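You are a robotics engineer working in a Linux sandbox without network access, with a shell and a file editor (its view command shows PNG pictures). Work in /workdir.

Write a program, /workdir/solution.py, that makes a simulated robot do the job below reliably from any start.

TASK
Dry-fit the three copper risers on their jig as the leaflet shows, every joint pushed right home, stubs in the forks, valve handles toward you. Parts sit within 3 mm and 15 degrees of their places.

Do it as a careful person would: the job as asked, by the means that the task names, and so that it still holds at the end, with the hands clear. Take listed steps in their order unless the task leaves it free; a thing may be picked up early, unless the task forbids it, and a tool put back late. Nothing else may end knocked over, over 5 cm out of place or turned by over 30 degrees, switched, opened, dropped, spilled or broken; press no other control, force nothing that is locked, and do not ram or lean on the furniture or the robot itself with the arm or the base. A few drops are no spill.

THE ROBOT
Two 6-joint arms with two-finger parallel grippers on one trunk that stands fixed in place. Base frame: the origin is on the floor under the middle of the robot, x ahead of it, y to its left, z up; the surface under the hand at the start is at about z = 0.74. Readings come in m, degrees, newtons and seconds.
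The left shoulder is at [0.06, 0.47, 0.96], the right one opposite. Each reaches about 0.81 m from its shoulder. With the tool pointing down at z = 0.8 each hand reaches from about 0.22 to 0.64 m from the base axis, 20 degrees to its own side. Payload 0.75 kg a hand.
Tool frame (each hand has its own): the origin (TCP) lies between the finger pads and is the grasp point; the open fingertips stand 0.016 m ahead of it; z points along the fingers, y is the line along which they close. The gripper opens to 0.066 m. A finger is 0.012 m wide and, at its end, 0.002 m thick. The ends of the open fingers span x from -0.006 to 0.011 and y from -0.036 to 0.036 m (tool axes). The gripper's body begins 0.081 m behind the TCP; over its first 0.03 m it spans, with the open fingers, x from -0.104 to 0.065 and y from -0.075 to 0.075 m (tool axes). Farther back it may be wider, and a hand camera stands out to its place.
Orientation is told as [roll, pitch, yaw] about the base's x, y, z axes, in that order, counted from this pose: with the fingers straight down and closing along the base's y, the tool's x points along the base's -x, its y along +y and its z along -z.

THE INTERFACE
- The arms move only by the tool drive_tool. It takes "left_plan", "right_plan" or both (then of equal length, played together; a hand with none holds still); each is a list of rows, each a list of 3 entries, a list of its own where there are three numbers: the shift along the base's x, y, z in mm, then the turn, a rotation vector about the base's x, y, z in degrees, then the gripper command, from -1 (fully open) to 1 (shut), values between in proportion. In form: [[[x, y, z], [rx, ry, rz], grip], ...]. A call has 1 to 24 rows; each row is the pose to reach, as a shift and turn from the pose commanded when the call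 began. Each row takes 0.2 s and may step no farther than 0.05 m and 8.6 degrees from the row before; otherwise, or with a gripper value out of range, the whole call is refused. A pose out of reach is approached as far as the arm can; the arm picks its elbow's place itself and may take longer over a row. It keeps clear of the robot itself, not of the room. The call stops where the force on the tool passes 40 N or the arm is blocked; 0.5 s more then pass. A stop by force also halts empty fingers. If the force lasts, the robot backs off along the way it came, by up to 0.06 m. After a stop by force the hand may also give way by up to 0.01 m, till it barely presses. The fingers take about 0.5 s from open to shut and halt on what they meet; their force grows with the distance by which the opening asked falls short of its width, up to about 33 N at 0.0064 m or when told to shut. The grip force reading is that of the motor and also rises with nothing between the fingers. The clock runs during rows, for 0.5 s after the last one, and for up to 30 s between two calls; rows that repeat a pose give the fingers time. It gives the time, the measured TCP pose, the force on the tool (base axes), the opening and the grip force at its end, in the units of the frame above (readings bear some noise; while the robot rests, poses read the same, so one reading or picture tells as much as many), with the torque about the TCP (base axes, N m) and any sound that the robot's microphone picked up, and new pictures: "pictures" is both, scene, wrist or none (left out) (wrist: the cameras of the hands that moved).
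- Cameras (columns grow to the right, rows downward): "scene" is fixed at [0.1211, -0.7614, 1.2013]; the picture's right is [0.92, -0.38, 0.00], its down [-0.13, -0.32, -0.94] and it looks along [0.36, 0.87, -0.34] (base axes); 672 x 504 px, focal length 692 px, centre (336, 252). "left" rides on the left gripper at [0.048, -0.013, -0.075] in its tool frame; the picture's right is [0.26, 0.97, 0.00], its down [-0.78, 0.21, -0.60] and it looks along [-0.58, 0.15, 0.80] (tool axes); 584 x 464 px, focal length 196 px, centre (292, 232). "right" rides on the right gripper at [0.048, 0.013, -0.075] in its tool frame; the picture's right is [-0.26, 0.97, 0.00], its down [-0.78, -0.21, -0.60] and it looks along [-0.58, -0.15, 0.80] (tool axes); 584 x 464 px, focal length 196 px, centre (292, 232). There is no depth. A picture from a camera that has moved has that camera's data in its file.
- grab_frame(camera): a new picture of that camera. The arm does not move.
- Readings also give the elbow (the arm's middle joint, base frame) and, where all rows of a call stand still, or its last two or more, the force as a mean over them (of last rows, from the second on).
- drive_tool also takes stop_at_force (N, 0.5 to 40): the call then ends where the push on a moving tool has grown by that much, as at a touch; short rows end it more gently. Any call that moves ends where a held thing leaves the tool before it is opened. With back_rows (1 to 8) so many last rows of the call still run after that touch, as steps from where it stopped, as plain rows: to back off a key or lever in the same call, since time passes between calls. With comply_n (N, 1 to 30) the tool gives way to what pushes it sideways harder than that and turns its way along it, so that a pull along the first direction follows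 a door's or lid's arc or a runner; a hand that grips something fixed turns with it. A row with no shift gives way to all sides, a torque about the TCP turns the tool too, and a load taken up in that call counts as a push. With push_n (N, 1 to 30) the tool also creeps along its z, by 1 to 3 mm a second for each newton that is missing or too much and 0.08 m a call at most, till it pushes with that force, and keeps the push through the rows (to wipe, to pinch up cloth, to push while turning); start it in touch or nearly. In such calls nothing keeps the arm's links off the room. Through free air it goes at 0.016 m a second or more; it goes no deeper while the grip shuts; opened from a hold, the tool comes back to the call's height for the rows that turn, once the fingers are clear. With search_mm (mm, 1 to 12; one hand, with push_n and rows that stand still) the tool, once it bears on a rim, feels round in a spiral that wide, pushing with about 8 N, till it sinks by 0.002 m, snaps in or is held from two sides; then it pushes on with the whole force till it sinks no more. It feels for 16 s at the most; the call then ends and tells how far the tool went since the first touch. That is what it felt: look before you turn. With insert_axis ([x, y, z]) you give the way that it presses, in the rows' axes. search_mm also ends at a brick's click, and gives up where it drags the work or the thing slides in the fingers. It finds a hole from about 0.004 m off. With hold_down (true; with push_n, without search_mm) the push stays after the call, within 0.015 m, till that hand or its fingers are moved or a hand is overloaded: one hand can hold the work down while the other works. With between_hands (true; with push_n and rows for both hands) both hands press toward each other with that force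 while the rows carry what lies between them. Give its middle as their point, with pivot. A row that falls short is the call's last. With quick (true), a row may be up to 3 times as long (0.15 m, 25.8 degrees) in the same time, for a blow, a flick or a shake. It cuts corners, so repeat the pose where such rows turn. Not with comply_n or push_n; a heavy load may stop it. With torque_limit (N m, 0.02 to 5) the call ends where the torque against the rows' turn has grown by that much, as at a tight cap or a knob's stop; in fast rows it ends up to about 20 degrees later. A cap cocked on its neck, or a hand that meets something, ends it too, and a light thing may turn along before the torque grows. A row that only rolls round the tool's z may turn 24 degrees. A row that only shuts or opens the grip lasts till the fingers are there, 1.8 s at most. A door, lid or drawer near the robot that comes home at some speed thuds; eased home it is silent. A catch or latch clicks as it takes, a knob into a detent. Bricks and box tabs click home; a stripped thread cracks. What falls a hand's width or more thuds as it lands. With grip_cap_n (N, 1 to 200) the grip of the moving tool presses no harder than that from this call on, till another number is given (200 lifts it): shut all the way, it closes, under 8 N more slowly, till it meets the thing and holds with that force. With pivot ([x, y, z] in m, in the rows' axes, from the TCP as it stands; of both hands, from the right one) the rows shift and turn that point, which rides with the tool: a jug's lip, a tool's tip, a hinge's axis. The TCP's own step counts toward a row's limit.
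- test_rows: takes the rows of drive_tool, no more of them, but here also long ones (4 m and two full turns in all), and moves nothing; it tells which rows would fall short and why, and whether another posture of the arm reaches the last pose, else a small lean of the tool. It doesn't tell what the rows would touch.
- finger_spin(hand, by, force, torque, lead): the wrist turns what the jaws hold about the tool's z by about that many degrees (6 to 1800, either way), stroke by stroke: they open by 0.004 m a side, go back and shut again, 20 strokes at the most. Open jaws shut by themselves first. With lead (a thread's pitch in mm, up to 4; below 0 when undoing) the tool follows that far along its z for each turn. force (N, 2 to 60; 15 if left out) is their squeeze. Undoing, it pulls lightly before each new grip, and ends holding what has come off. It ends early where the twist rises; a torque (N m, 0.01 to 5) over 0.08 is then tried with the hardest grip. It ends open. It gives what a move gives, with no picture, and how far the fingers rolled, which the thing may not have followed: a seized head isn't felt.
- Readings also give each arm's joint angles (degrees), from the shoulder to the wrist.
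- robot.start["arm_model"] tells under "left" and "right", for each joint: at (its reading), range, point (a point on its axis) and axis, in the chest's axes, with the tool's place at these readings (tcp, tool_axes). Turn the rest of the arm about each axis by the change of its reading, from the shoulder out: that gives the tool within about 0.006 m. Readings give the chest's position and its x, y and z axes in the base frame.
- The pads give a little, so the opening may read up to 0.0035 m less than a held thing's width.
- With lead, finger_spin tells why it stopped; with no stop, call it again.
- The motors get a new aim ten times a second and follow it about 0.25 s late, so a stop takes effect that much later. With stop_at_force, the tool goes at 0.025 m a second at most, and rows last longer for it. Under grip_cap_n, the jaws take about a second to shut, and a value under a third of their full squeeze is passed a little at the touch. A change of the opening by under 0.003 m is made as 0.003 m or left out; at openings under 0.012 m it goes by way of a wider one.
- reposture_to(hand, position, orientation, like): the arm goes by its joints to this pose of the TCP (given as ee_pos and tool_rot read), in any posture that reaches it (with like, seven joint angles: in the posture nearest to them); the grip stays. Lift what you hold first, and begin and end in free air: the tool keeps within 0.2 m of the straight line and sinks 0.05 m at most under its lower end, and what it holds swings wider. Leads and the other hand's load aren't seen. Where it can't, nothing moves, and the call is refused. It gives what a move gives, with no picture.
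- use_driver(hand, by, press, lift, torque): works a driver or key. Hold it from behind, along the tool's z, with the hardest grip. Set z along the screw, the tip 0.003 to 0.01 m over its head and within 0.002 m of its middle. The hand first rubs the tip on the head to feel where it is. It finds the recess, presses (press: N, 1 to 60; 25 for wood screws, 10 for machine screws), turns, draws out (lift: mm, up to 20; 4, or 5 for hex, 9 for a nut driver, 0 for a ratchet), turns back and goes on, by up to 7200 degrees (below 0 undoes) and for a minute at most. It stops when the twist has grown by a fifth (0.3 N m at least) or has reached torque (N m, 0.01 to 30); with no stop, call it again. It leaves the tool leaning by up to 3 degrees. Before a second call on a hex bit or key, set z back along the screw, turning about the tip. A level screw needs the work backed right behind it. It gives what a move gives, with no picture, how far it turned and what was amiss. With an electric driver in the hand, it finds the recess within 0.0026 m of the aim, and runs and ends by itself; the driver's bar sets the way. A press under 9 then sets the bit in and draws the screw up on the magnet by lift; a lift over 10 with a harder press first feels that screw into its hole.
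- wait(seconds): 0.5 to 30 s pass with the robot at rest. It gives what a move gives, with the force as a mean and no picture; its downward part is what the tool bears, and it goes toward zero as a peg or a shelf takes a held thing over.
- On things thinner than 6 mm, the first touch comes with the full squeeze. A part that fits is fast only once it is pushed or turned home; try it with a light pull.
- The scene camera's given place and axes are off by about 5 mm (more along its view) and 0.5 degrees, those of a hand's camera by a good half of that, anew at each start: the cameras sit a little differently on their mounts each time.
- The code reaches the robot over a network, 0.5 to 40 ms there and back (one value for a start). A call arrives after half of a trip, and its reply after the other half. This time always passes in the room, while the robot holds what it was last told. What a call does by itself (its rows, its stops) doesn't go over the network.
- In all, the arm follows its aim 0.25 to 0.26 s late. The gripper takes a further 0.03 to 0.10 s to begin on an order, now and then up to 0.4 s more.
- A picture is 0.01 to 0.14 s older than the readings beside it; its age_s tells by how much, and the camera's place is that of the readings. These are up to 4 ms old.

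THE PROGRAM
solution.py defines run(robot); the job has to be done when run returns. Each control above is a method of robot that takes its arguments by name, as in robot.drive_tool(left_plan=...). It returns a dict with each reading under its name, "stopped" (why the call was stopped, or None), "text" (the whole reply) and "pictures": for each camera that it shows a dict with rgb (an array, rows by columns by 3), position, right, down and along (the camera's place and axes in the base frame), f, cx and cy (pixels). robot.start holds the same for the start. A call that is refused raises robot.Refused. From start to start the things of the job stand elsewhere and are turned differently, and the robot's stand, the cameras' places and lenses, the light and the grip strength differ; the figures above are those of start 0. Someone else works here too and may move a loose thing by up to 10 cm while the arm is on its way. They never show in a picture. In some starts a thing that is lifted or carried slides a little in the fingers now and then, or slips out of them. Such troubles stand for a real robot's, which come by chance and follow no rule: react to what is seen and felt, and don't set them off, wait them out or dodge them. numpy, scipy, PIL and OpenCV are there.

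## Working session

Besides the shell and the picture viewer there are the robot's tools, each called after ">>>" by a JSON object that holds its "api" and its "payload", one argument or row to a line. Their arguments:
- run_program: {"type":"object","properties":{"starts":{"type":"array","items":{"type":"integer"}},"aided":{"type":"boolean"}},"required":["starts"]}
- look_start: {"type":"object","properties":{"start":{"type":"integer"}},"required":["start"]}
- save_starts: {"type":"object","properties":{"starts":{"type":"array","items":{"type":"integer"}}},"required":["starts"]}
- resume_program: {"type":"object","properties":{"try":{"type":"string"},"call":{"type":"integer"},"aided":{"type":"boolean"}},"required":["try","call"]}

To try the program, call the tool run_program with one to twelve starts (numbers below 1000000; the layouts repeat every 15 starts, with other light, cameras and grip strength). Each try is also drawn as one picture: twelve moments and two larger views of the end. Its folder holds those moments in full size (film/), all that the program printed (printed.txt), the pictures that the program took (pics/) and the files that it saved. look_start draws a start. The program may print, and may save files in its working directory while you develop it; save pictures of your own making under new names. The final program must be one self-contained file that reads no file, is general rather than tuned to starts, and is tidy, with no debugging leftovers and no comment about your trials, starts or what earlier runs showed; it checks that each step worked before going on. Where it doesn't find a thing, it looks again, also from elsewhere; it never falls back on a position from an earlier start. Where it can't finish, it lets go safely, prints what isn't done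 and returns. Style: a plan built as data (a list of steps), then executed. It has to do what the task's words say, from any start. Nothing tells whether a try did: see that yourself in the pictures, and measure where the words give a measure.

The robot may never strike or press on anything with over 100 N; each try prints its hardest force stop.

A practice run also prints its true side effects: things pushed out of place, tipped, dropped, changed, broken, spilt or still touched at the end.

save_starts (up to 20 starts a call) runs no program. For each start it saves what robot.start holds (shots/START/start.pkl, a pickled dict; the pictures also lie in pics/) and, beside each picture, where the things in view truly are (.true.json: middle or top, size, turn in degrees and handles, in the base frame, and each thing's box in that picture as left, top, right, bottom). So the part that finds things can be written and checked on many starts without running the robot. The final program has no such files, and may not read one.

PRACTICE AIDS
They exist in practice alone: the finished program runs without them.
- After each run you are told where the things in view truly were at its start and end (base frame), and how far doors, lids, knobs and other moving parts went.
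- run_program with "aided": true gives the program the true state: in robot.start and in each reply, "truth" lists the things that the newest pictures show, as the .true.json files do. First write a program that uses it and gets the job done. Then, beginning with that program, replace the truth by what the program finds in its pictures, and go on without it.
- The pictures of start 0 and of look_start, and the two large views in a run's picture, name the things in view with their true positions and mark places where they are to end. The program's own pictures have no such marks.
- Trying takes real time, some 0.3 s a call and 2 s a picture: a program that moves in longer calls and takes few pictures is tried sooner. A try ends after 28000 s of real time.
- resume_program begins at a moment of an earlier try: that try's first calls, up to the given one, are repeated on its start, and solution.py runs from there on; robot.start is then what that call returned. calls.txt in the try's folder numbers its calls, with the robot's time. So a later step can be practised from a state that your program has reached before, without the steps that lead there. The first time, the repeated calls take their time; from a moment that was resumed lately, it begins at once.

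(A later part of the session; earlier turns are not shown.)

View /workdir/tmp/leaf.png

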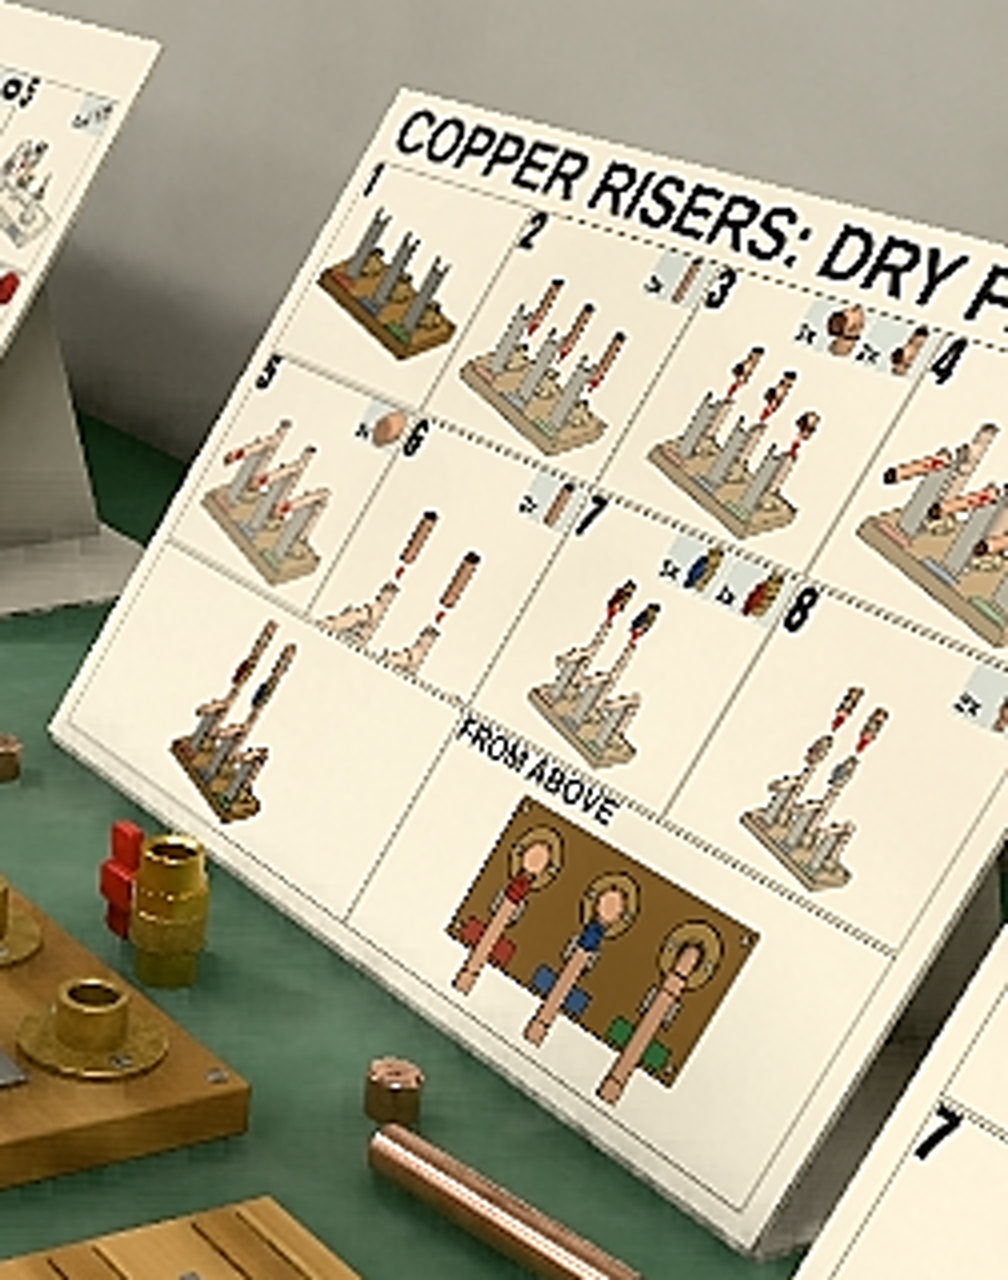

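View /workdir/tmp/work.png

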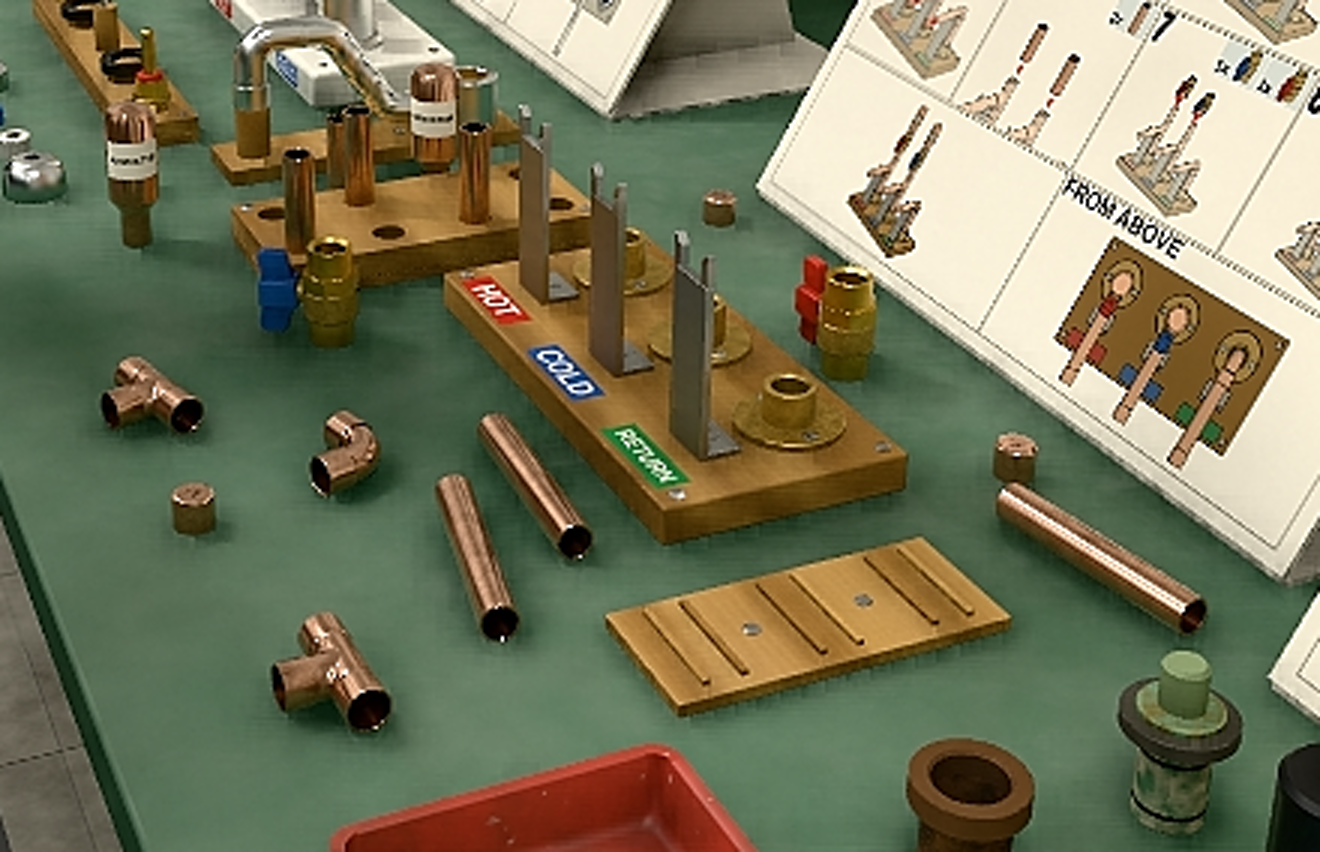

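View /workdir/tmp/scenes0.png

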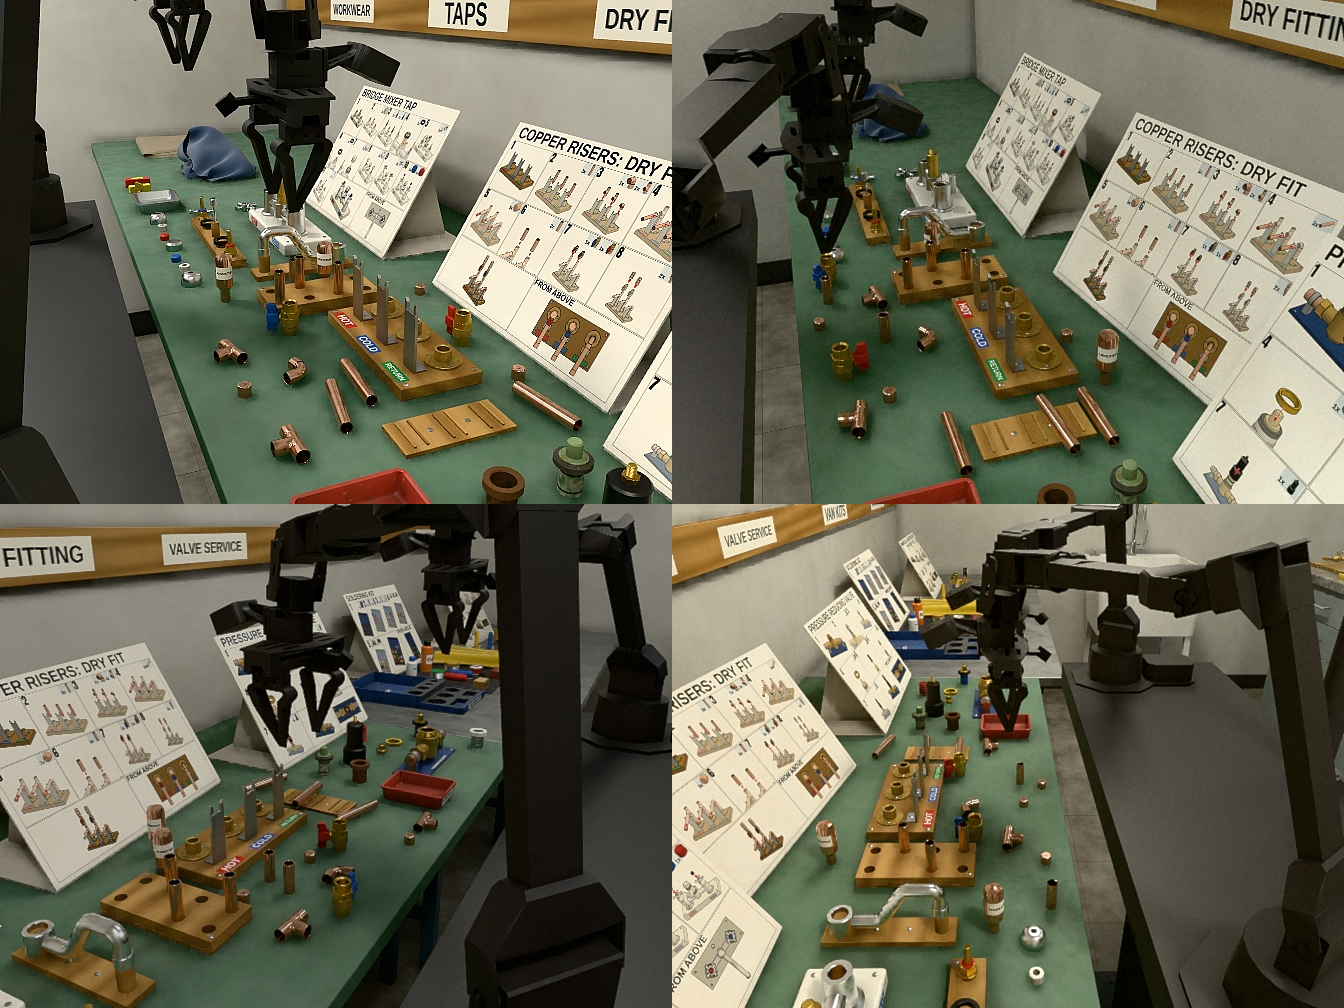

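View /workdir/tmp/scenes1.png

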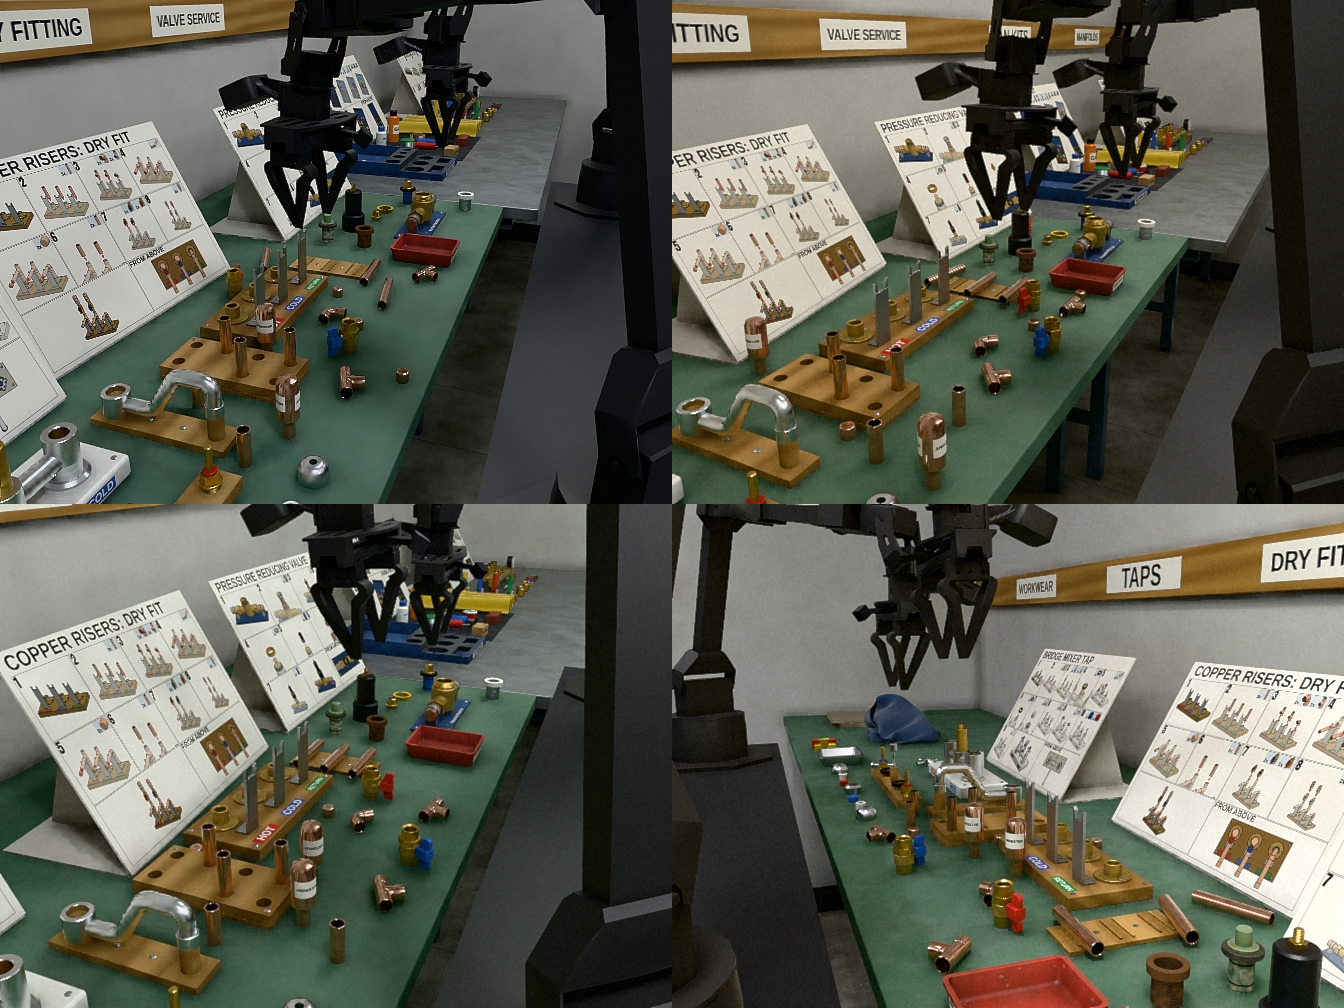

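View /workdir/tmp/scenes2.png

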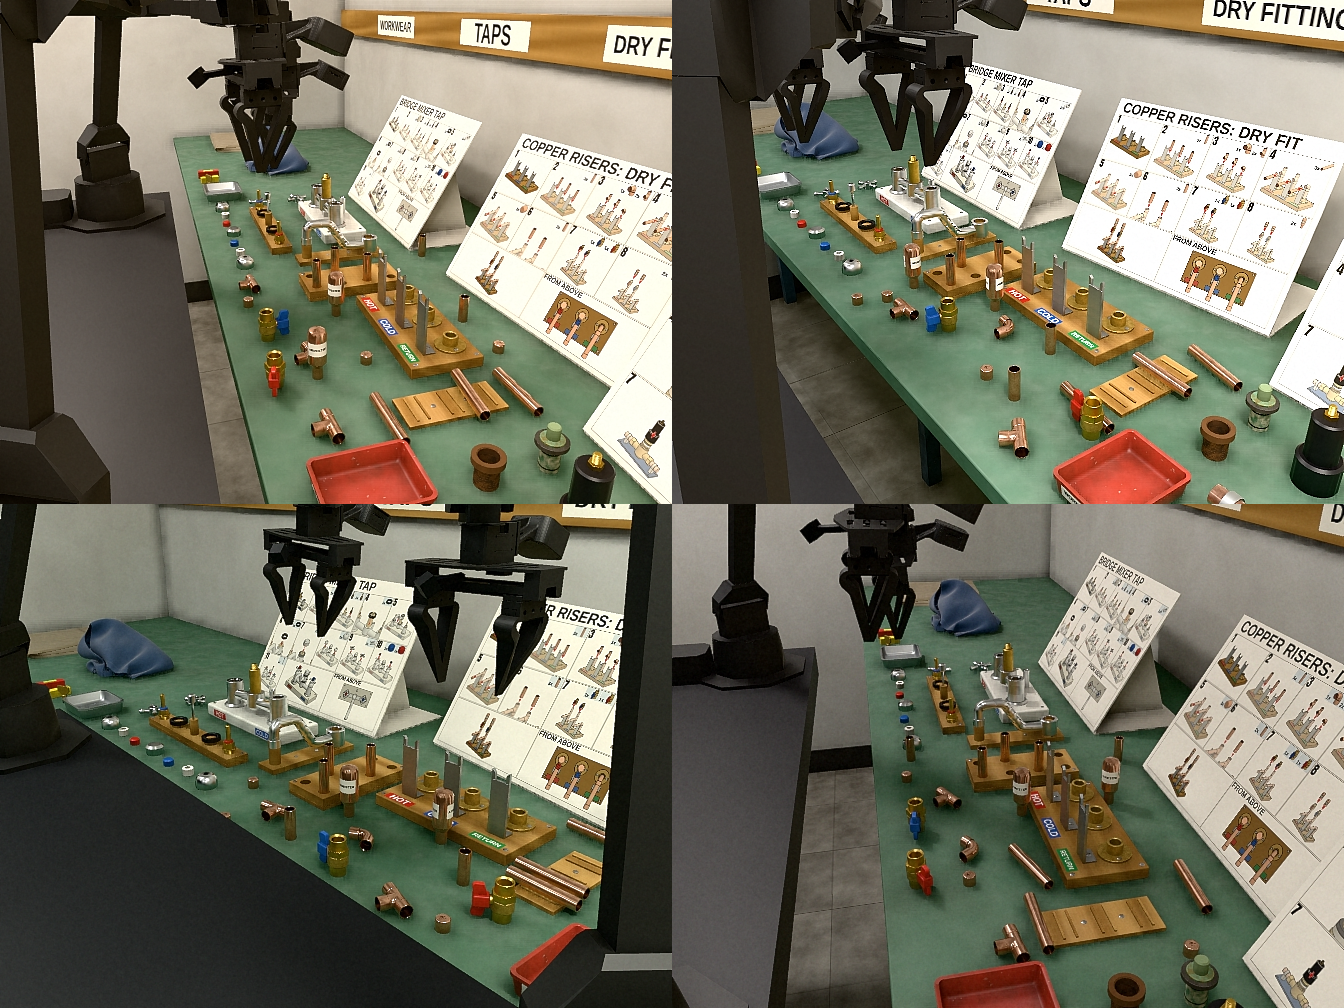

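```bash
cd /workdir; cat > tmp/lst.py <<'E'
import json,pickle,glob,sys
def truth(i):
    T={}
    for c in ['scene','left','right']:
        for t in json.load(open(f'shots/{i}/pics/000_{c}.true.json'))['things']:
            T[(t['name'],tuple(t['centre']))]=t
    return list(T.values())
if __name__=='__main__':
  for i in range(15):
    d=pickle.load(open(f'shots/{i}/start.pkl','rb'))
    T=truth(i)
    print(i,len(T),'scene',d['pictures']['scene']['position'],round(d['pictures']['scene']['f']),d['pictures']['left']['f'],d['pictures']['right']['f'],'L',d['left_ee_pos'],'R',d['right_ee_pos'],d['arm_model']['left']['point'][1],d['chest position'])
    if i<5:
      for t in sorted(T,key=lambda t:t['name']): print('   ',t['name'],t['centre'],t['yaw'],t['tilt'], t.get('handles',''))
E
python3 tmp/lst.py
```

```text
0 16 scene [ 0.1211 -0.7614  1.2013] 692 195.9 195.9 L [0.2912, 0.2024, 1.1282] R [0.3315, -0.1207, 1.0195] [0.06, 0.47, 0.0] [0.0001, 0.0001, 0.9599]
    bright copper elbow [0.367, -0.015, 0.749] 149.0 90 
    bright copper tee [0.299, 0.065, 0.749] -164.0 90 
    bright copper tee [0.309, -0.16, 0.749] -178.0 90 
    bright end cap [0.643, 0.16, 0.747] -131.0 0 
    bright end cap [0.629, -0.126, 0.747] 5.0 0 
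    bright end cap [0.296, -0.031, 0.747] 83.0 0 
    long cut tube [0.613, -0.201, 0.748] 8.0 90 
    long cut tube [0.432, -0.066, 0.748] -3.0 90 
    long cut tube [0.39, -0.107, 0.748] -11.0 90 
    medium cut tube [0.408, 0.172, 0.778] 90.0 0 
    medium cut tube [0.456, 0.218, 0.778] 90.0 0 
    medium cut tube [0.504, 0.172, 0.778] 90.0 0 
    red-handled ball valve [0.612, -0.007, 0.765] -178.0 0 
    short cut tube [0.465, 0.277, 0.762] -109.0 0 
    short cut tube [0.353, 0.333, 0.762] 53.0 0 
    water hammer arrester [0.512, 0.249, 0.78] -34.0 0 
1 16 scene [ 0.2702 -0.6744  1.2938] 673 195.9 195.9 L [0.3548, 0.3354, 1.0493] R [0.2865, 0.0166, 0.9958] [0.06, 0.47, 0.0] [0.0002, 0.0, 0.9598]
    bright copper elbow [0.407, 0.137, 0.749] 164.0 90 
    bright copper tee [0.35, 0.274, 0.749] -171.0 90 
    bright copper tee [0.287, -0.006, 0.749] 170.0 90 
    bright end cap [0.336, 0.027, 0.747] 146.0 0 
    bright end cap [0.603, 0.079, 0.747] 141.0 0 
    bright end cap [0.263, 0.226, 0.747] -124.0 0 
    long cut tube [0.572, -0.093, 0.748] 0.0 90 
    long cut tube [0.517, -0.097, 0.754] 44.0 90 
    long cut tube [0.396, -0.084, 0.748] 0.0 90 
    medium cut tube [0.408, 0.272, 0.778] 90.0 0 
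    medium cut tube [0.456, 0.318, 0.778] 90.0 0 
    medium cut tube [0.504, 0.272, 0.778] 90.0 0 
    red-handled ball valve [0.296, 0.095, 0.765] 99.0 0 
    short cut tube [0.282, 0.298, 0.762] 43.0 0 
    short cut tube [0.352, 0.161, 0.762] 134.0 0 
    water hammer arrester [0.471, 0.375, 0.78] -93.0 0 
2 16 scene [0.0309 0.8031 1.2195] 622 195.9 195.9 L [0.3907, 0.2184, 0.9979] R [0.2856, -0.0389, 1.0734] [0.06, 0.47, 0.0] [-0.0001, -0.0001, 0.96]
    bright copper elbow [0.385, 0.118, 0.749] 141.0 90 
    bright copper tee [0.374, 0.252, 0.749] 175.0 90 
    bright copper tee [0.329, -0.097, 0.749] -178.0 90 
    bright end cap [0.447, 0.092, 0.747] -97.0 0 
    bright end cap [0.473, 0.227, 0.747] -150.0 0 
    bright end cap [0.335, -0.032, 0.747] 71.0 0 
    long cut tube [0.663, -0.114, 0.748] -20.0 90 
    long cut tube [0.558, -0.094, 0.754] -178.0 90 
    long cut tube [0.451, -0.081, 0.748] -17.0 90 
    medium cut tube [0.458, 0.272, 0.778] 90.0 0 
    medium cut tube [0.506, 0.318, 0.778] 90.0 0 
    medium cut tube [0.554, 0.272, 0.778] 90.0 0 
    red-handled ball valve [0.434, 0.043, 0.765] 117.0 0 
    short cut tube [0.431, 0.177, 0.762] -96.0 0 
    short cut tube [0.471, 0.164, 0.762] 20.0 0 
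    water hammer arrester [0.603, 0.232, 0.78] -126.0 0 
3 16 scene [0.3507 0.8033 1.3069] 528 195.9 195.9 L [0.3377, 0.1026, 0.997] R [0.329, -0.1269, 0.9977] [0.06, 0.47, 0.0] [-0.0001, -0.0001, 0.9599]
    bright copper elbow [0.407, -0.018, 0.749] 154.0 90 
    bright copper tee [0.328, 0.077, 0.749] 174.0 90 
    bright copper tee [0.371, -0.265, 0.749] -176.0 90 
    bright end cap [0.275, 0.129, 0.747] 118.0 0 
    bright end cap [0.266, -0.101, 0.747] -153.0 0 
    bright end cap [0.305, -0.036, 0.747] 60.0 0 
    long cut tube [0.614, -0.269, 0.748] -14.0 90 
    long cut tube [0.514, -0.245, 0.754] 35.0 90 
    long cut tube [0.442, -0.24, 0.754] 0.0 90 
    medium cut tube [0.408, 0.122, 0.778] 90.0 0 
    medium cut tube [0.456, 0.168, 0.778] 90.0 0 
    medium cut tube [0.504, 0.122, 0.778] 90.0 0 
    red-handled ball valve [0.443, -0.145, 0.765] 122.0 0 
    short cut tube [0.275, 0.228, 0.762] 177.0 0 
    short cut tube [0.309, -0.119, 0.762] 50.0 0 
    water hammer arrester [0.624, 0.128, 0.78] 161.0 0 
4 16 scene [0.1418 0.8533 1.2208] 653 195.9 195.9 L [0.4072, 0.2152, 0.9976] R [0.3295, -0.1258, 1.0231] [0.06, 0.47, 0.0] [-0.0, -0.0, 0.9601]
    bright copper elbow [0.463, -0.001, 0.749] 140.0 90 
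    bright copper tee [0.372, 0.17, 0.749] -159.0 90 
    bright copper tee [0.358, -0.206, 0.749] 157.0 90 
    bright end cap [0.485, -0.085, 0.747] 32.0 0 
    bright end cap [0.314, 0.13, 0.747] -131.0 0 
    bright end cap [0.416, 0.014, 0.747] 6.0 0 
    long cut tube [0.662, -0.17, 0.748] 22.0 90 
    long cut tube [0.407, -0.109, 0.748] 9.0 90 
    long cut tube [0.458, -0.186, 0.748] 3.0 90 
    medium cut tube [0.458, 0.172, 0.778] 90.0 0 
    medium cut tube [0.506, 0.218, 0.778] 90.0 0 
    medium cut tube [0.554, 0.172, 0.778] 90.0 0 
    red-handled ball valve [0.651, -0.033, 0.765] 15.0 0 
    short cut tube [0.434, 0.35, 0.762] 41.0 0 
    short cut tube [0.539, 0.273, 0.762] 80.0 0 
    water hammer arrester [0.408, 0.289, 0.78] -55.0 0 
5 16 scene [0.0898 0.7847 1.1611] 646 195.9 195.9 L [0.3776, 0.1783, 0.9976] R [0.3353, -0.1084, 0.997] [0.06, 0.47, 0.0] [0.0, -0.0, 0.9599]
6 16 scene [0.0927 0.7715 1.2251] 692 195.9 195.9 L [0.3221, 0.147, 1.0528] R [0.3226, -0.1435, 0.9981] [0.06, 0.47, 0.0] [0.0001, 0.0002, 0.9599]
7 16 scene [ 0.136  -0.8105  1.0773] 689 195.9 195.9 L [0.3287, 0.129, 0.9977] R [0.3301, -0.1234, 1.0536] [0.06, 0.47, 0.0] [0.0002, -0.0, 0.96]
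8 16 scene [ 0.1636 -0.7569  1.2249] 596 195.9 195.9 L [0.3292, 0.1288, 1.0178] R [0.2636, -0.1179, 1.0817] [0.06, 0.47, 0.0] [0.0002, 0.0, 0.96]
9 16 scene [ 0.0443 -0.7142  1.2655] 652 195.9 195.9 L [0.2818, 0.0674, 1.0734] R [0.3089, -0.1729, 1.103] [0.06, 0.47, 0.0] [-0.0001, 0.0001, 0.96]
10 16 scene [-0.1791 -0.5475  1.2045] 684 195.9 195.9 L [0.3353, 0.112, 1.0396] R [0.3151, -0.1595, 1.0322] [0.06, 0.47, 0.0] [-0.0, 0.0001, 0.9601]
11 16 scene [ 0.2906 -0.8757  1.2939] 659 195.9 195.9 L [0.3387, 0.101, 1.0218] R [0.3016, -0.1846, 1.1063] [0.06, 0.47, 0.0] [-0.0001, -0.0002, 0.96]
12 16 scene [0.3762 0.8129 1.2204] 585 195.9 195.9 L [0.3243, 0.1419, 1.0313] R [0.3785, -0.1755, 0.9979] [0.06, 0.47, 0.0] [-0.0, -0.0001, 0.96]
13 16 scene [0.1947 0.7856 1.2008] 659 195.9 195.9 L [0.2619, 0.1235, 1.0951] R [0.3778, -0.1758, 0.9975] [0.06, 0.47, 0.0] [0.0, -0.0, 0.9599]
14 16 scene [ 0.0769 -0.7386  1.2199] 692 195.9 195.9 L [0.2647, 0.1179, 1.0924] R [0.3119, -0.1675, 1.1098] [0.06, 0.47, 0.0] [0.0002, 0.0002, 0.9602]
```

>>> {"api": "look_start", "payload": {
  "start": 2
}}

```text
clock: 0.0
left_ee_pos: [0.3907, 0.2184, 0.9979]
left_tool_rot: [0.8, 1.0, -0.1]
left_wrist_force: [-0.2, 0.6, 0.5]
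left_torque: [-0.01, -0.03, -0.06]
left_width: 0.066
left_grasp_force: 0.0
left_joint angles: [37.3, 12.5, 0.0, 85.6, 0.0, 83.2, 37.2]
left_elbow: [0.1582, 0.3951, 1.2399]
right_ee_pos: [0.2856, -0.0389, 1.0734]
right_tool_rot: [-1.2, 0.7, 0.4]
right_wrist_force: [0.4, 0.7, 0.9]
right_torque: [0.0, 0.01, 0.01]
right_width: 0.066
right_grasp_force: 0.1
right_joint angles: [62.4, 30.5, 0.0, 43.2, 0.1, 107.7, 61.9]
right_elbow: [0.1539, -0.2899, 1.1879]
chest position: [-0.0001, -0.0001, 0.96]
chest axes: [[1.0, 0.0004, 0.0], [-0.0004, 1.0, 0.0], [0.0, 0.0, 1.0]]
pictures: runs/002_start2/pics/000_scene.png, runs/002_start2/pics/000_right.png, runs/002_start2/pics/000_left.png
```

View /workdir/runs/002_start2/pics/000_scene.png

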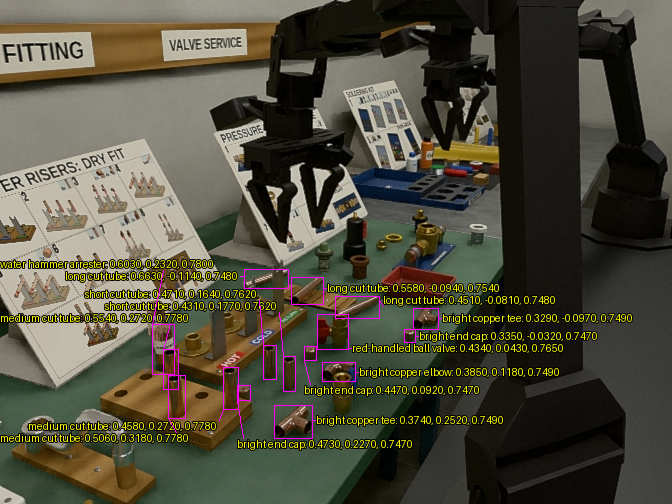

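```bash
cd /workdir; python3 - <<'E'
import sys; sys.path.insert(0,'tmp')
from lst import truth
import numpy as np, cv2
for i in range(15):
    T=truth(i)
    m=sorted([t['centre'] for t in T if t['name'].startswith('medium')])
    print(i,m, [ (t['centre'],t['yaw']) for t in T if t['name'].startswith('long')])
# overlay relative to rack
img=np.full((1100,1400,3),255,np.uint8)
col={'medium':(0,0,0),'long':(0,120,255),'short':(255,0,0),'bright end':(0,180,0),'bright copper t':(200,0,200),'bright copper e':(0,200,200),'red':(0,0,255),'water':(120,120,120)}
for i in range(15):
    T=truth(i)
    m=sorted([t['centre'] for t in T if t['name'].startswith('medium')])
    o=np.array(m[0][:2])-[0.408,0.172]
    for t in T:
        p=np.array(t['centre'][:2])-o
        c=[v for k,v in col.items() if t['name'].startswith(k)][0]
        u=(int(700-p[1]*1600+100),int(1000-(p[0]-0.2)*1800))
        cv2.circle(img,u,8,c,-1); cv2.putText(img,str(i),(u[0]+8,u[1]),0,0.4,c)
for x in np.arange(0.2,0.75,0.1): cv2.putText(img,'%.1f'%x,(5,int(1000-(x-0.2)*1800)),0,0.6,(0,0,0))
for y in np.arange(-0.3,0.5,0.1): cv2.putText(img,'%.1f'%y,(int(800-y*1600),1090),0,0.6,(0,0,0))
cv2.imwrite('tmp/lay.png',img)
E
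```

```text
0 [[0.408, 0.172, 0.778], [0.456, 0.218, 0.778], [0.504, 0.172, 0.778]] [([0.613, -0.201, 0.748], 8.0), ([0.432, -0.066, 0.748], -3.0), ([0.39, -0.107, 0.748], -11.0)]
1 [[0.408, 0.272, 0.778], [0.456, 0.318, 0.778], [0.504, 0.272, 0.778]] [([0.572, -0.093, 0.748], 0.0), ([0.517, -0.097, 0.754], 44.0), ([0.396, -0.084, 0.748], 0.0)]
2 [[0.458, 0.272, 0.778], [0.506, 0.318, 0.778], [0.554, 0.272, 0.778]] [([0.663, -0.114, 0.748], -20.0), ([0.558, -0.094, 0.754], -178.0), ([0.451, -0.081, 0.748], -17.0)]
3 [[0.408, 0.122, 0.778], [0.456, 0.168, 0.778], [0.504, 0.122, 0.778]] [([0.614, -0.269, 0.748], -14.0), ([0.514, -0.245, 0.754], 35.0), ([0.442, -0.24, 0.754], 0.0)]
4 [[0.458, 0.172, 0.778], [0.506, 0.218, 0.778], [0.554, 0.172, 0.778]] [([0.662, -0.17, 0.748], 22.0), ([0.407, -0.109, 0.748], 9.0), ([0.458, -0.186, 0.748], 3.0)]
5 [[0.508, 0.222, 0.778], [0.556, 0.268, 0.778], [0.604, 0.222, 0.778]] [([0.677, -0.165, 0.748], -11.0), ([0.59, -0.14, 0.754], 0.0), ([0.526, -0.142, 0.754], 14.0)]
6 [[0.408, 0.172, 0.778], [0.456, 0.218, 0.778], [0.504, 0.172, 0.778]] [([0.538, -0.19, 0.754], 0.0), ([0.49, -0.19, 0.754], 0.0), ([0.442, -0.19, 0.754], 0.0)]
7 [[0.408, 0.172, 0.778], [0.456, 0.218, 0.778], [0.504, 0.172, 0.778]] [([0.642, -0.187, 0.748], 26.0), ([0.558, -0.202, 0.754], -162.0), ([0.442, -0.19, 0.754], 0.0)]
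8 [[0.408, 0.172, 0.778], [0.456, 0.218, 0.778], [0.504, 0.172, 0.778]] [([0.586, -0.196, 0.748], 2.0), ([0.518, -0.189, 0.754], -11.0), ([0.4, -0.199, 0.748], 2.0)]
9 [[0.508, 0.122, 0.778], [0.556, 0.168, 0.778], [0.604, 0.122, 0.778]] [([0.69, -0.271, 0.748], -11.0), ([0.613, -0.246, 0.754], 178.0), ([0.493, -0.235, 0.748], -5.0)]
10 [[0.408, 0.172, 0.778], [0.456, 0.218, 0.778], [0.504, 0.172, 0.778]] [([0.617, -0.162, 0.748], -4.0), ([0.469, -0.183, 0.754], 0.0), ([0.442, -0.19, 0.754], 0.0)]
11 [[0.458, 0.072, 0.778], [0.506, 0.118, 0.778], [0.554, 0.072, 0.778]] [([0.674, -0.256, 0.748], -4.0), ([0.479, -0.169, 0.748], 17.0), ([0.461, -0.28, 0.748], 0.0)]
12 [[0.458, 0.172, 0.778], [0.506, 0.218, 0.778], [0.554, 0.172, 0.778]] [([0.675, -0.234, 0.748], 149.0), ([0.561, -0.192, 0.754], 18.0), ([0.492, -0.205, 0.754], 9.0)]
13 [[0.458, 0.172, 0.778], [0.506, 0.218, 0.778], [0.554, 0.172, 0.778]] [([0.632, -0.205, 0.748], -8.0), ([0.54, -0.19, 0.754], 0.0), ([0.492, -0.19, 0.754], 0.0)]
14 [[0.458, 0.172, 0.778], [0.506, 0.218, 0.778], [0.554, 0.172, 0.778]] [([0.667, -0.173, 0.748], 1.0), ([0.563, -0.197, 0.754], 43.0), ([0.492, -0.19, 0.754], 0.0)]
```

View /workdir/tmp/lay.png

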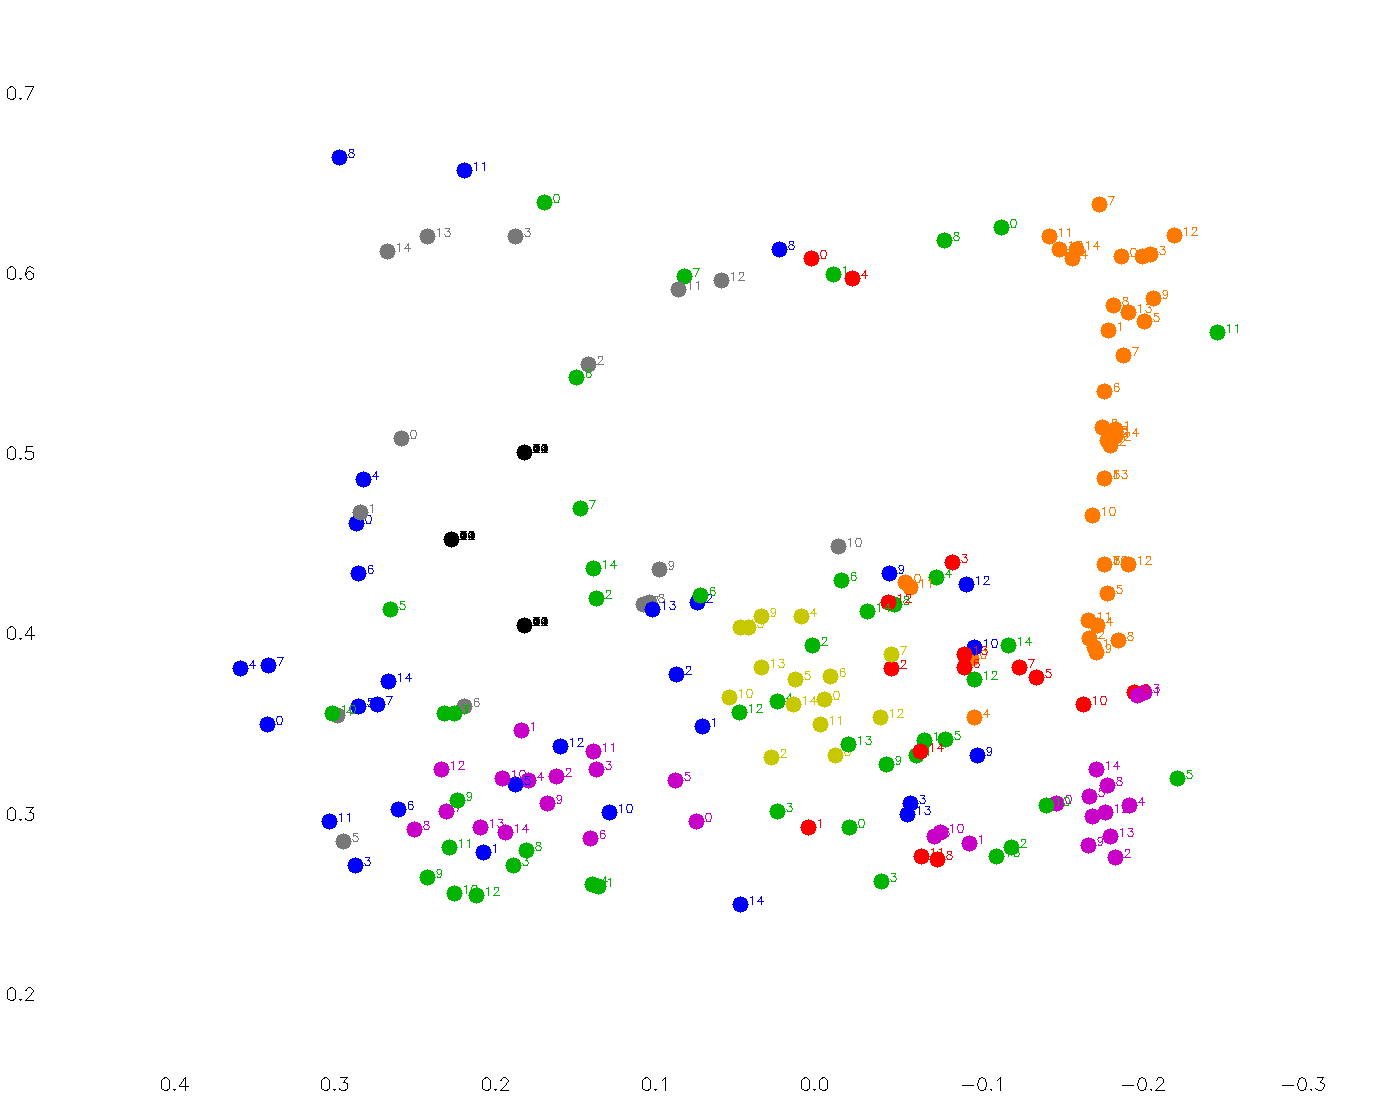

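```bash
cd /workdir; cat > solution.py <<'E'
import numpy as np, os, time, pickle
from scipy.spatial.transform import Rotation as Rot
R0=np.diag([-1.,1,-1])
def pose(r,h):
    return np.array(r[h+'_ee_pos']), Rot.from_euler('xyz',r[h+'_tool_rot'],degrees=True).as_matrix()@R0
def ori(roll,pitch,yaw): return Rot.from_euler('xyz',[roll,pitch,yaw],degrees=True).as_matrix()@R0
class A:
    def __init__(s,robot): s.robot=robot; s.r=robot.start; s.log=[]
    def go(s,h,p,R,g=-1,pics=None,**k):
        p0,Rc=pose(s.r,h)
        d=(np.array(p)-p0)*1000; w=Rot.from_matrix(R@Rc.T).as_rotvec(degrees=True)
        n=int(max(1,np.ceil(np.linalg.norm(d)/30),np.ceil(np.linalg.norm(w)/7)))
        rows=[[list(d*i/n),list(w*i/n),g] for i in range(1,n+1)]
        if pics: k['pictures']=pics
        t=time.time()
        s.r=s.robot.drive_tool(**{h+'_plan':rows},**k)
        print('go',h,p,n,'rows',round(time.time()-t,2),'s',s.r['clock'],s.r[h+'_ee_pos'],s.r[h+'_tool_rot'],s.r[h+'_wrist_force'],s.r['stopped'])
        s.log.append(s.r)
        return s.r
def run(robot):
    print(os.getcwd())
    a=A(robot)
    print(a.go('right',[0.45,-0.05,0.98],ori(0,0,0),pics='both')['text'])
    a.go('right',[0.56,-0.02,0.95],ori(0,-30,0),pics='wrist')
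    a.go('right',[0.58,0.04,0.95],ori(0,-30,0),pics='wrist')
    a.go('right',[0.58,-0.09,0.95],ori(0,-30,0),pics='wrist')
    a.go('right',[0.60,-0.0,0.89],ori(0,-20,0),pics='wrist')
    a.go('right',[0.50,-0.0,0.90],ori(0,0,0),pics='both')
    a.go('right',[0.50,-0.0,0.90],ori(0,25,0),pics='wrist')
    a.go('right',[0.45,-0.0,0.95],ori(0,30,0),pics='wrist')
    a.go('right',[0.40,-0.0,1.02],ori(0,35,0),pics='both')
    print(a.r.keys(), a.r.get('truth'))
    pickle.dump(a.log,open('log.pkl','wb'))
E
```

```text
(no output)
```

>>> {"api": "run_program", "payload": {
  "starts": [6],
  "aided": true
}}

```text
start 6: the program ran to its end; ended at 9 s after 9 calls; force stops 0; side effects: none; picture: runs/003_start6/film.png
truly, at the start (base frame, m): medium cut tube middle [0.408, 0.172, 0.778], turned 90.0 degrees; medium cut tube middle [0.456, 0.218, 0.778], turned 90.0 degrees; medium cut tube middle [0.504, 0.172, 0.778], turned 90.0 degrees; bright copper tee middle [0.29, 0.131, 0.749], turned -154.0 degrees; bright copper tee middle [0.291, -0.084, 0.749], turned 169.0 degrees; bright copper elbow middle [0.38, -0.019, 0.749], turned 176.0 degrees; long cut tube middle [0.538, -0.19, 0.754], turned 0.0 degrees; bright end cap middle [0.546, 0.14, 0.747], turned 58.0 degrees; long cut tube middle [0.49, -0.19, 0.754], turned 0.0 degrees; bright end cap middle [0.433, -0.026, 0.747], turned 80.0 degrees; long cut tube middle [0.442, -0.19, 0.754], turned 0.0 degrees; bright end cap middle [0.425, 0.062, 0.747], turned 7.0 degrees; short cut tube middle [0.306, 0.251, 0.762], turned 70.0 degrees; short cut tube middle [0.437, 0.276, 0.762], turned -10.0 degrees; red-handled ball valve middle [0.385, -0.103, 0.765], turned -90.0 degrees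; water hammer arrester middle [0.363, 0.21, 0.78], turned 49.0 degrees
truly, at the end (base frame, m): medium cut tube middle [0.408, 0.172, 0.778], turned 90.0 degrees; medium cut tube middle [0.456, 0.218, 0.778], turned 90.0 degrees; medium cut tube middle [0.504, 0.172, 0.778], turned 90.0 degrees; bright copper tee middle [0.29, 0.131, 0.749], turned -154.0 degrees; bright copper tee middle [0.291, -0.084, 0.749], turned 169.0 degrees; bright copper elbow middle [0.38, -0.019, 0.749], turned 176.0 degrees; long cut tube middle [0.538, -0.19, 0.754], turned 0.0 degrees; bright end cap middle [0.546, 0.14, 0.747], turned 58.0 degrees; long cut tube middle [0.49, -0.19, 0.754], turned 0.0 degrees; bright end cap middle [0.433, -0.026, 0.747], turned 80.0 degrees; long cut tube middle [0.442, -0.19, 0.754], turned 0.0 degrees; bright end cap middle [0.425, 0.062, 0.747], turned 7.0 degrees; short cut tube middle [0.306, 0.251, 0.762], turned 70.0 degrees; short cut tube middle [0.437, 0.276, 0.762], turned -10.0 degrees; red-handled ball valve middle [0.385, -0.103, 0.765], turned -90.0 degrees; water hammer arrester middle [0.363, 0.21, 0.78], turned 49.0 degrees
ch, approached as far as the arm can', "right joints allow a turn about the tool's z of", 'chest position', 'chest axes', 'truth', 'pictures']) [{'name': 'medium cut tube', 'centre': [0.408, 0.172, 0.778], 'size': [0.016, 0.016, 0.065], 'yaw': 90.0, 'tilt': 0, 'foot_top_z': [0.746, 0.811]}, {'name': 'medium cut tube', 'centre': [0.456, 0.218, 0.778], 'size': [0.016, 0.016, 0.065], 'yaw': 90.0, 'tilt': 0, 'foot_top_z': [0.746, 0.811]}, {'name': 'medium cut tube', 'centre': [0.504, 0.172, 0.778], 'size': [0.016, 0.016, 0.065], 'yaw': 90.0, 'tilt': 0, 'foot_top_z': [0.746, 0.811]}, {'name': 'bright copper tee',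 'centre': [0.29, 0.131, 0.749], 'size': [0.017, 0.033, 0.05], 'yaw': -154.0, 'tilt': 90, 'foot_top_z': [0.74, 0.757]}, {'name': 'bright copper tee', 'centre': [0.291, -0.084, 0.749], 'size': [0.017, 0.033, 0.05], 'yaw': 169.0, 'tilt': 90, 'foot_top_z': [0.74, 0.757]}, {'name': 'bright copper elbow', 'centre': [0.38, -0.019, 0.749], 'size': [0.017, 0.037, 0.037], 'yaw': 176.0, 'tilt': 90, 'foot_top_z': [0.74, 0.757]}, {'name': 'long cut tube', 'centre': [0.538, -0.19, 0.754], 'size': [0.016, 0.016, 0.095], 'yaw': 0.0, 'tilt': 90, 'foot_top_z': [0.746, 0.762]}, {'name': 'bright end cap', 'centre': [0.546, 0.14, 0.747], 'size': [0.017, 0.017, 0.015], 'yaw': 58.0, 'tilt': 0, 'foot_top_z': [0.74, 0.755]}, {'name': 'long cut tube', 'centre': [0.49, -0.19, 0.754], 'size': [0.016, 0.016, 0.095], 'yaw': 0.0, 'tilt': 90, 'foot_top_z': [0.746, 0.762]}, {'name': 'bright end cap', 'centre': [0.433, -0.026, 0.747], 'size': [0.017, 0.017, 0.015], 'yaw': 80.0, 'tilt': 0, 'foot_top_z': [0.74, 0.755]}, {'name': 'long cut tube', 'centre': [0.442, -0.19, 0.754], 'size': [0.016, 0.016, 0.095], 'yaw': 0.0, 'tilt': 90, 'foot_top_z': [0.746, 0.762]}, {'name': 'bright end cap', 'centre': [0.425, 0.062, 0.747], 'size': [0.017, 0.017, 0.015], 'yaw': 7.0, 'tilt': 0, 'foot_top_z': [0.74, 0.755]}, {'name': 'short cut tube', 'centre': [0.306, 0.251, 0.762], 'size': [0.016, 0.016, 0.045], 'yaw': 70.0, 'tilt': 0, 'foot_top_z': [0.74, 0.785]}, {'name': 'short cut tube', 'centre': [0.437, 0.276, 0.762], 'size': [0.016, 0.016, 0.045], 'yaw': -10.0, 'tilt': 0, 'foot_top_z': [0.74, 0.785]}, {'name': 'red-handled ball valve', 'centre': [0.385, -0.103, 0.765], 'size': [0.029, 0.048, 0.049], 'yaw': -90.0, 'tilt': 0, 'foot_top_z': [0.74, 0.789]}, {'name': 'water hammer arrester', 'centre': [0.363, 0.21, 0.78],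 'size': [0.026, 0.026, 0.08], 'yaw': 49.0, 'tilt': 0, 'foot_top_z': [0.74, 0.819]}]
```

```bash
cd /workdir; ls runs/003_start6 runs/003_start6/*/; cut -c1-400 runs/003_start6/printed.txt; cat runs/003_start6/calls.txt | cut -c1-200
```

```text
runs/003_start6:
calls.txt
film
film.png
log.pkl
pics
printed.txt
solution.py

runs/003_start6/film/:
00_0s.png
01_0s.png
02_2s.png
03_2s.png
04_2s.png
05_7s.png
06_7s.png
07_9s.png
08_9s.png
09_9s.png
10_9s.png
11_9s.png

runs/003_start6/pics/:
000_left.json
000_left.png
000_right.json
000_right.png
000_scene.json
000_scene.png
001_right.json
001_right.png
001_scene.json
001_scene.png
002_right.json
002_right.png
003_right.json
003_right.png
004_right.json
004_right.png
005_right.json
005_right.png
006_right.json
006_right.png
006_scene.json
006_scene.png
007_right.json
007_right.png
008_right.json
008_right.png
009_right.json
009_right.png
009_scene.json
009_scene.png
/workdir/runs/003_start6
go right [0.45, -0.05, 0.98] 6 rows 2.31 s 1.9 [0.4393, -0.0542, 0.9802] [-0.2, 0.3, 0.0] [-3.1, -2.9, -1.2] None
clock: 1.9
left_ee_pos: [0.3225, 0.1476, 1.0527]
left_tool_rot: [1.1, 0.7, -0.1]
left_wrist_force: [-2.5, 2.4, -1.9]
left_torque: [-0.04, 0.0, -0.02]
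left_width: 0.066
left_grasp_force: 0.0
left_joint angles: [50.9, 12.0, 0.0, 75.8, -0.1, 93.6, 50.8]
left_elbow: [0.136, 0.3759, 1.2409]
right_ee_pos: [0.4393, -0.0542, 0.9802]
right_tool_rot: [-0.2, 0.3, 0.0]
right_wrist_force: [-3.1, -2.9, -1.2]
right_torque: [0.05, 0.0, -0.06]
right_width: 0.066
right_grasp_force: 0.0
right_joint angles: [47.6, 55.8, 0.0, 14.7, 0.1, 110.0, 47.5]
right_elbow: [0.2499, -0.262, 1.08]
right hand out of reach, approached as far as the arm can: row 6 (row 6: the arm is stretched; short by 0.01 m and 0.0 degrees)
right joints allow a turn about the tool's z of: [120.0, -220.0]
chest position: [0.0001, 0.0002, 0.9599]
chest axes: [[1.0, 0.0, 0.0], [0.0, 1.0, 0.0], [0.0, 0.0, 1.0]]
go right [0.56, -0.02, 0.95] 5 rows 1.17 s 2.6 [0.4481, -0.0518, 0.978] [0.3, -2.0, 0.1] [-1.4, -0.2, 0.6] None
go right [0.58, 0.04, 0.95] 6 rows 0.96 s 3.4 [0.4502, -0.0523, 0.9763] [-0.1, -2.4, 0.1] [-3.1, -2.2, 0.2] None
go right [0.58, -0.09, 0.95] 5 rows 1.81 s 4.9 [0.5787, -0.0885, 0.935] [-0.8, -28.7, 1.1] [9.4, 8.9, 1.1] None
go right [0.6, -0.0, 0.89] 4 rows 1.02 s 5.7 [0.5873, -0.0762, 0.9372] [0.3, -28.2, -0.5] [-5.5, -5.0, -0.7] None
go right [0.5, -0.0, 0.9] 5 rows 1.46 s 6.6 [0.586, -0.0752, 0.9364] [0.3, -27.7, -0.5] [-3.4, -3.3, 1.4] None
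go right [0.5, -0.0, 0.9] 8 rows 0.95 s 7.4 [0.5845, -0.074, 0.9258] [-0.6, -27.0, 0.3] [4.2, 2.6, -1.3] None
go right [0.45, -0.0, 0.95] 9 rows 0.9 s 8.2 [0.5818, -0.074, 0.9211] [-0.6, -25.9, 0.4] [5.0, 4.2, -2.3] None
go right [0.4, -0.0, 1.02] 9 rows 1.44 s 8.9 [0.5764, -0.0749, 0.9211] [-0.7, -24.5, 0.2] [0.3, 0.2, -2.1] None
dict_keys(['stopped', 'text', 'clock', 'left_ee_pos', 'left_tool_rot', 'left_wrist_force', 'left_torque', 'left_width', 'left_grasp_force', 'left_joint angles', 'left_elbow', 'right_ee_pos', 'right_tool_rot', 'right_wrist_force', 'right_torque', 'right_width', 'right_grasp_force', 'right_joint angles', 'right_elbow', 'right hand out of reach, approached as far as the arm can', "right joints allow 
1 1.9 s drive_tool
2 2.6 s drive_tool
3 3.4 s drive_tool
4 4.9 s drive_tool
5 5.7 s drive_tool
6 6.6 s drive_tool
7 7.4 s drive_tool
8 8.2 s drive_tool
9 8.9 s drive_tool
```

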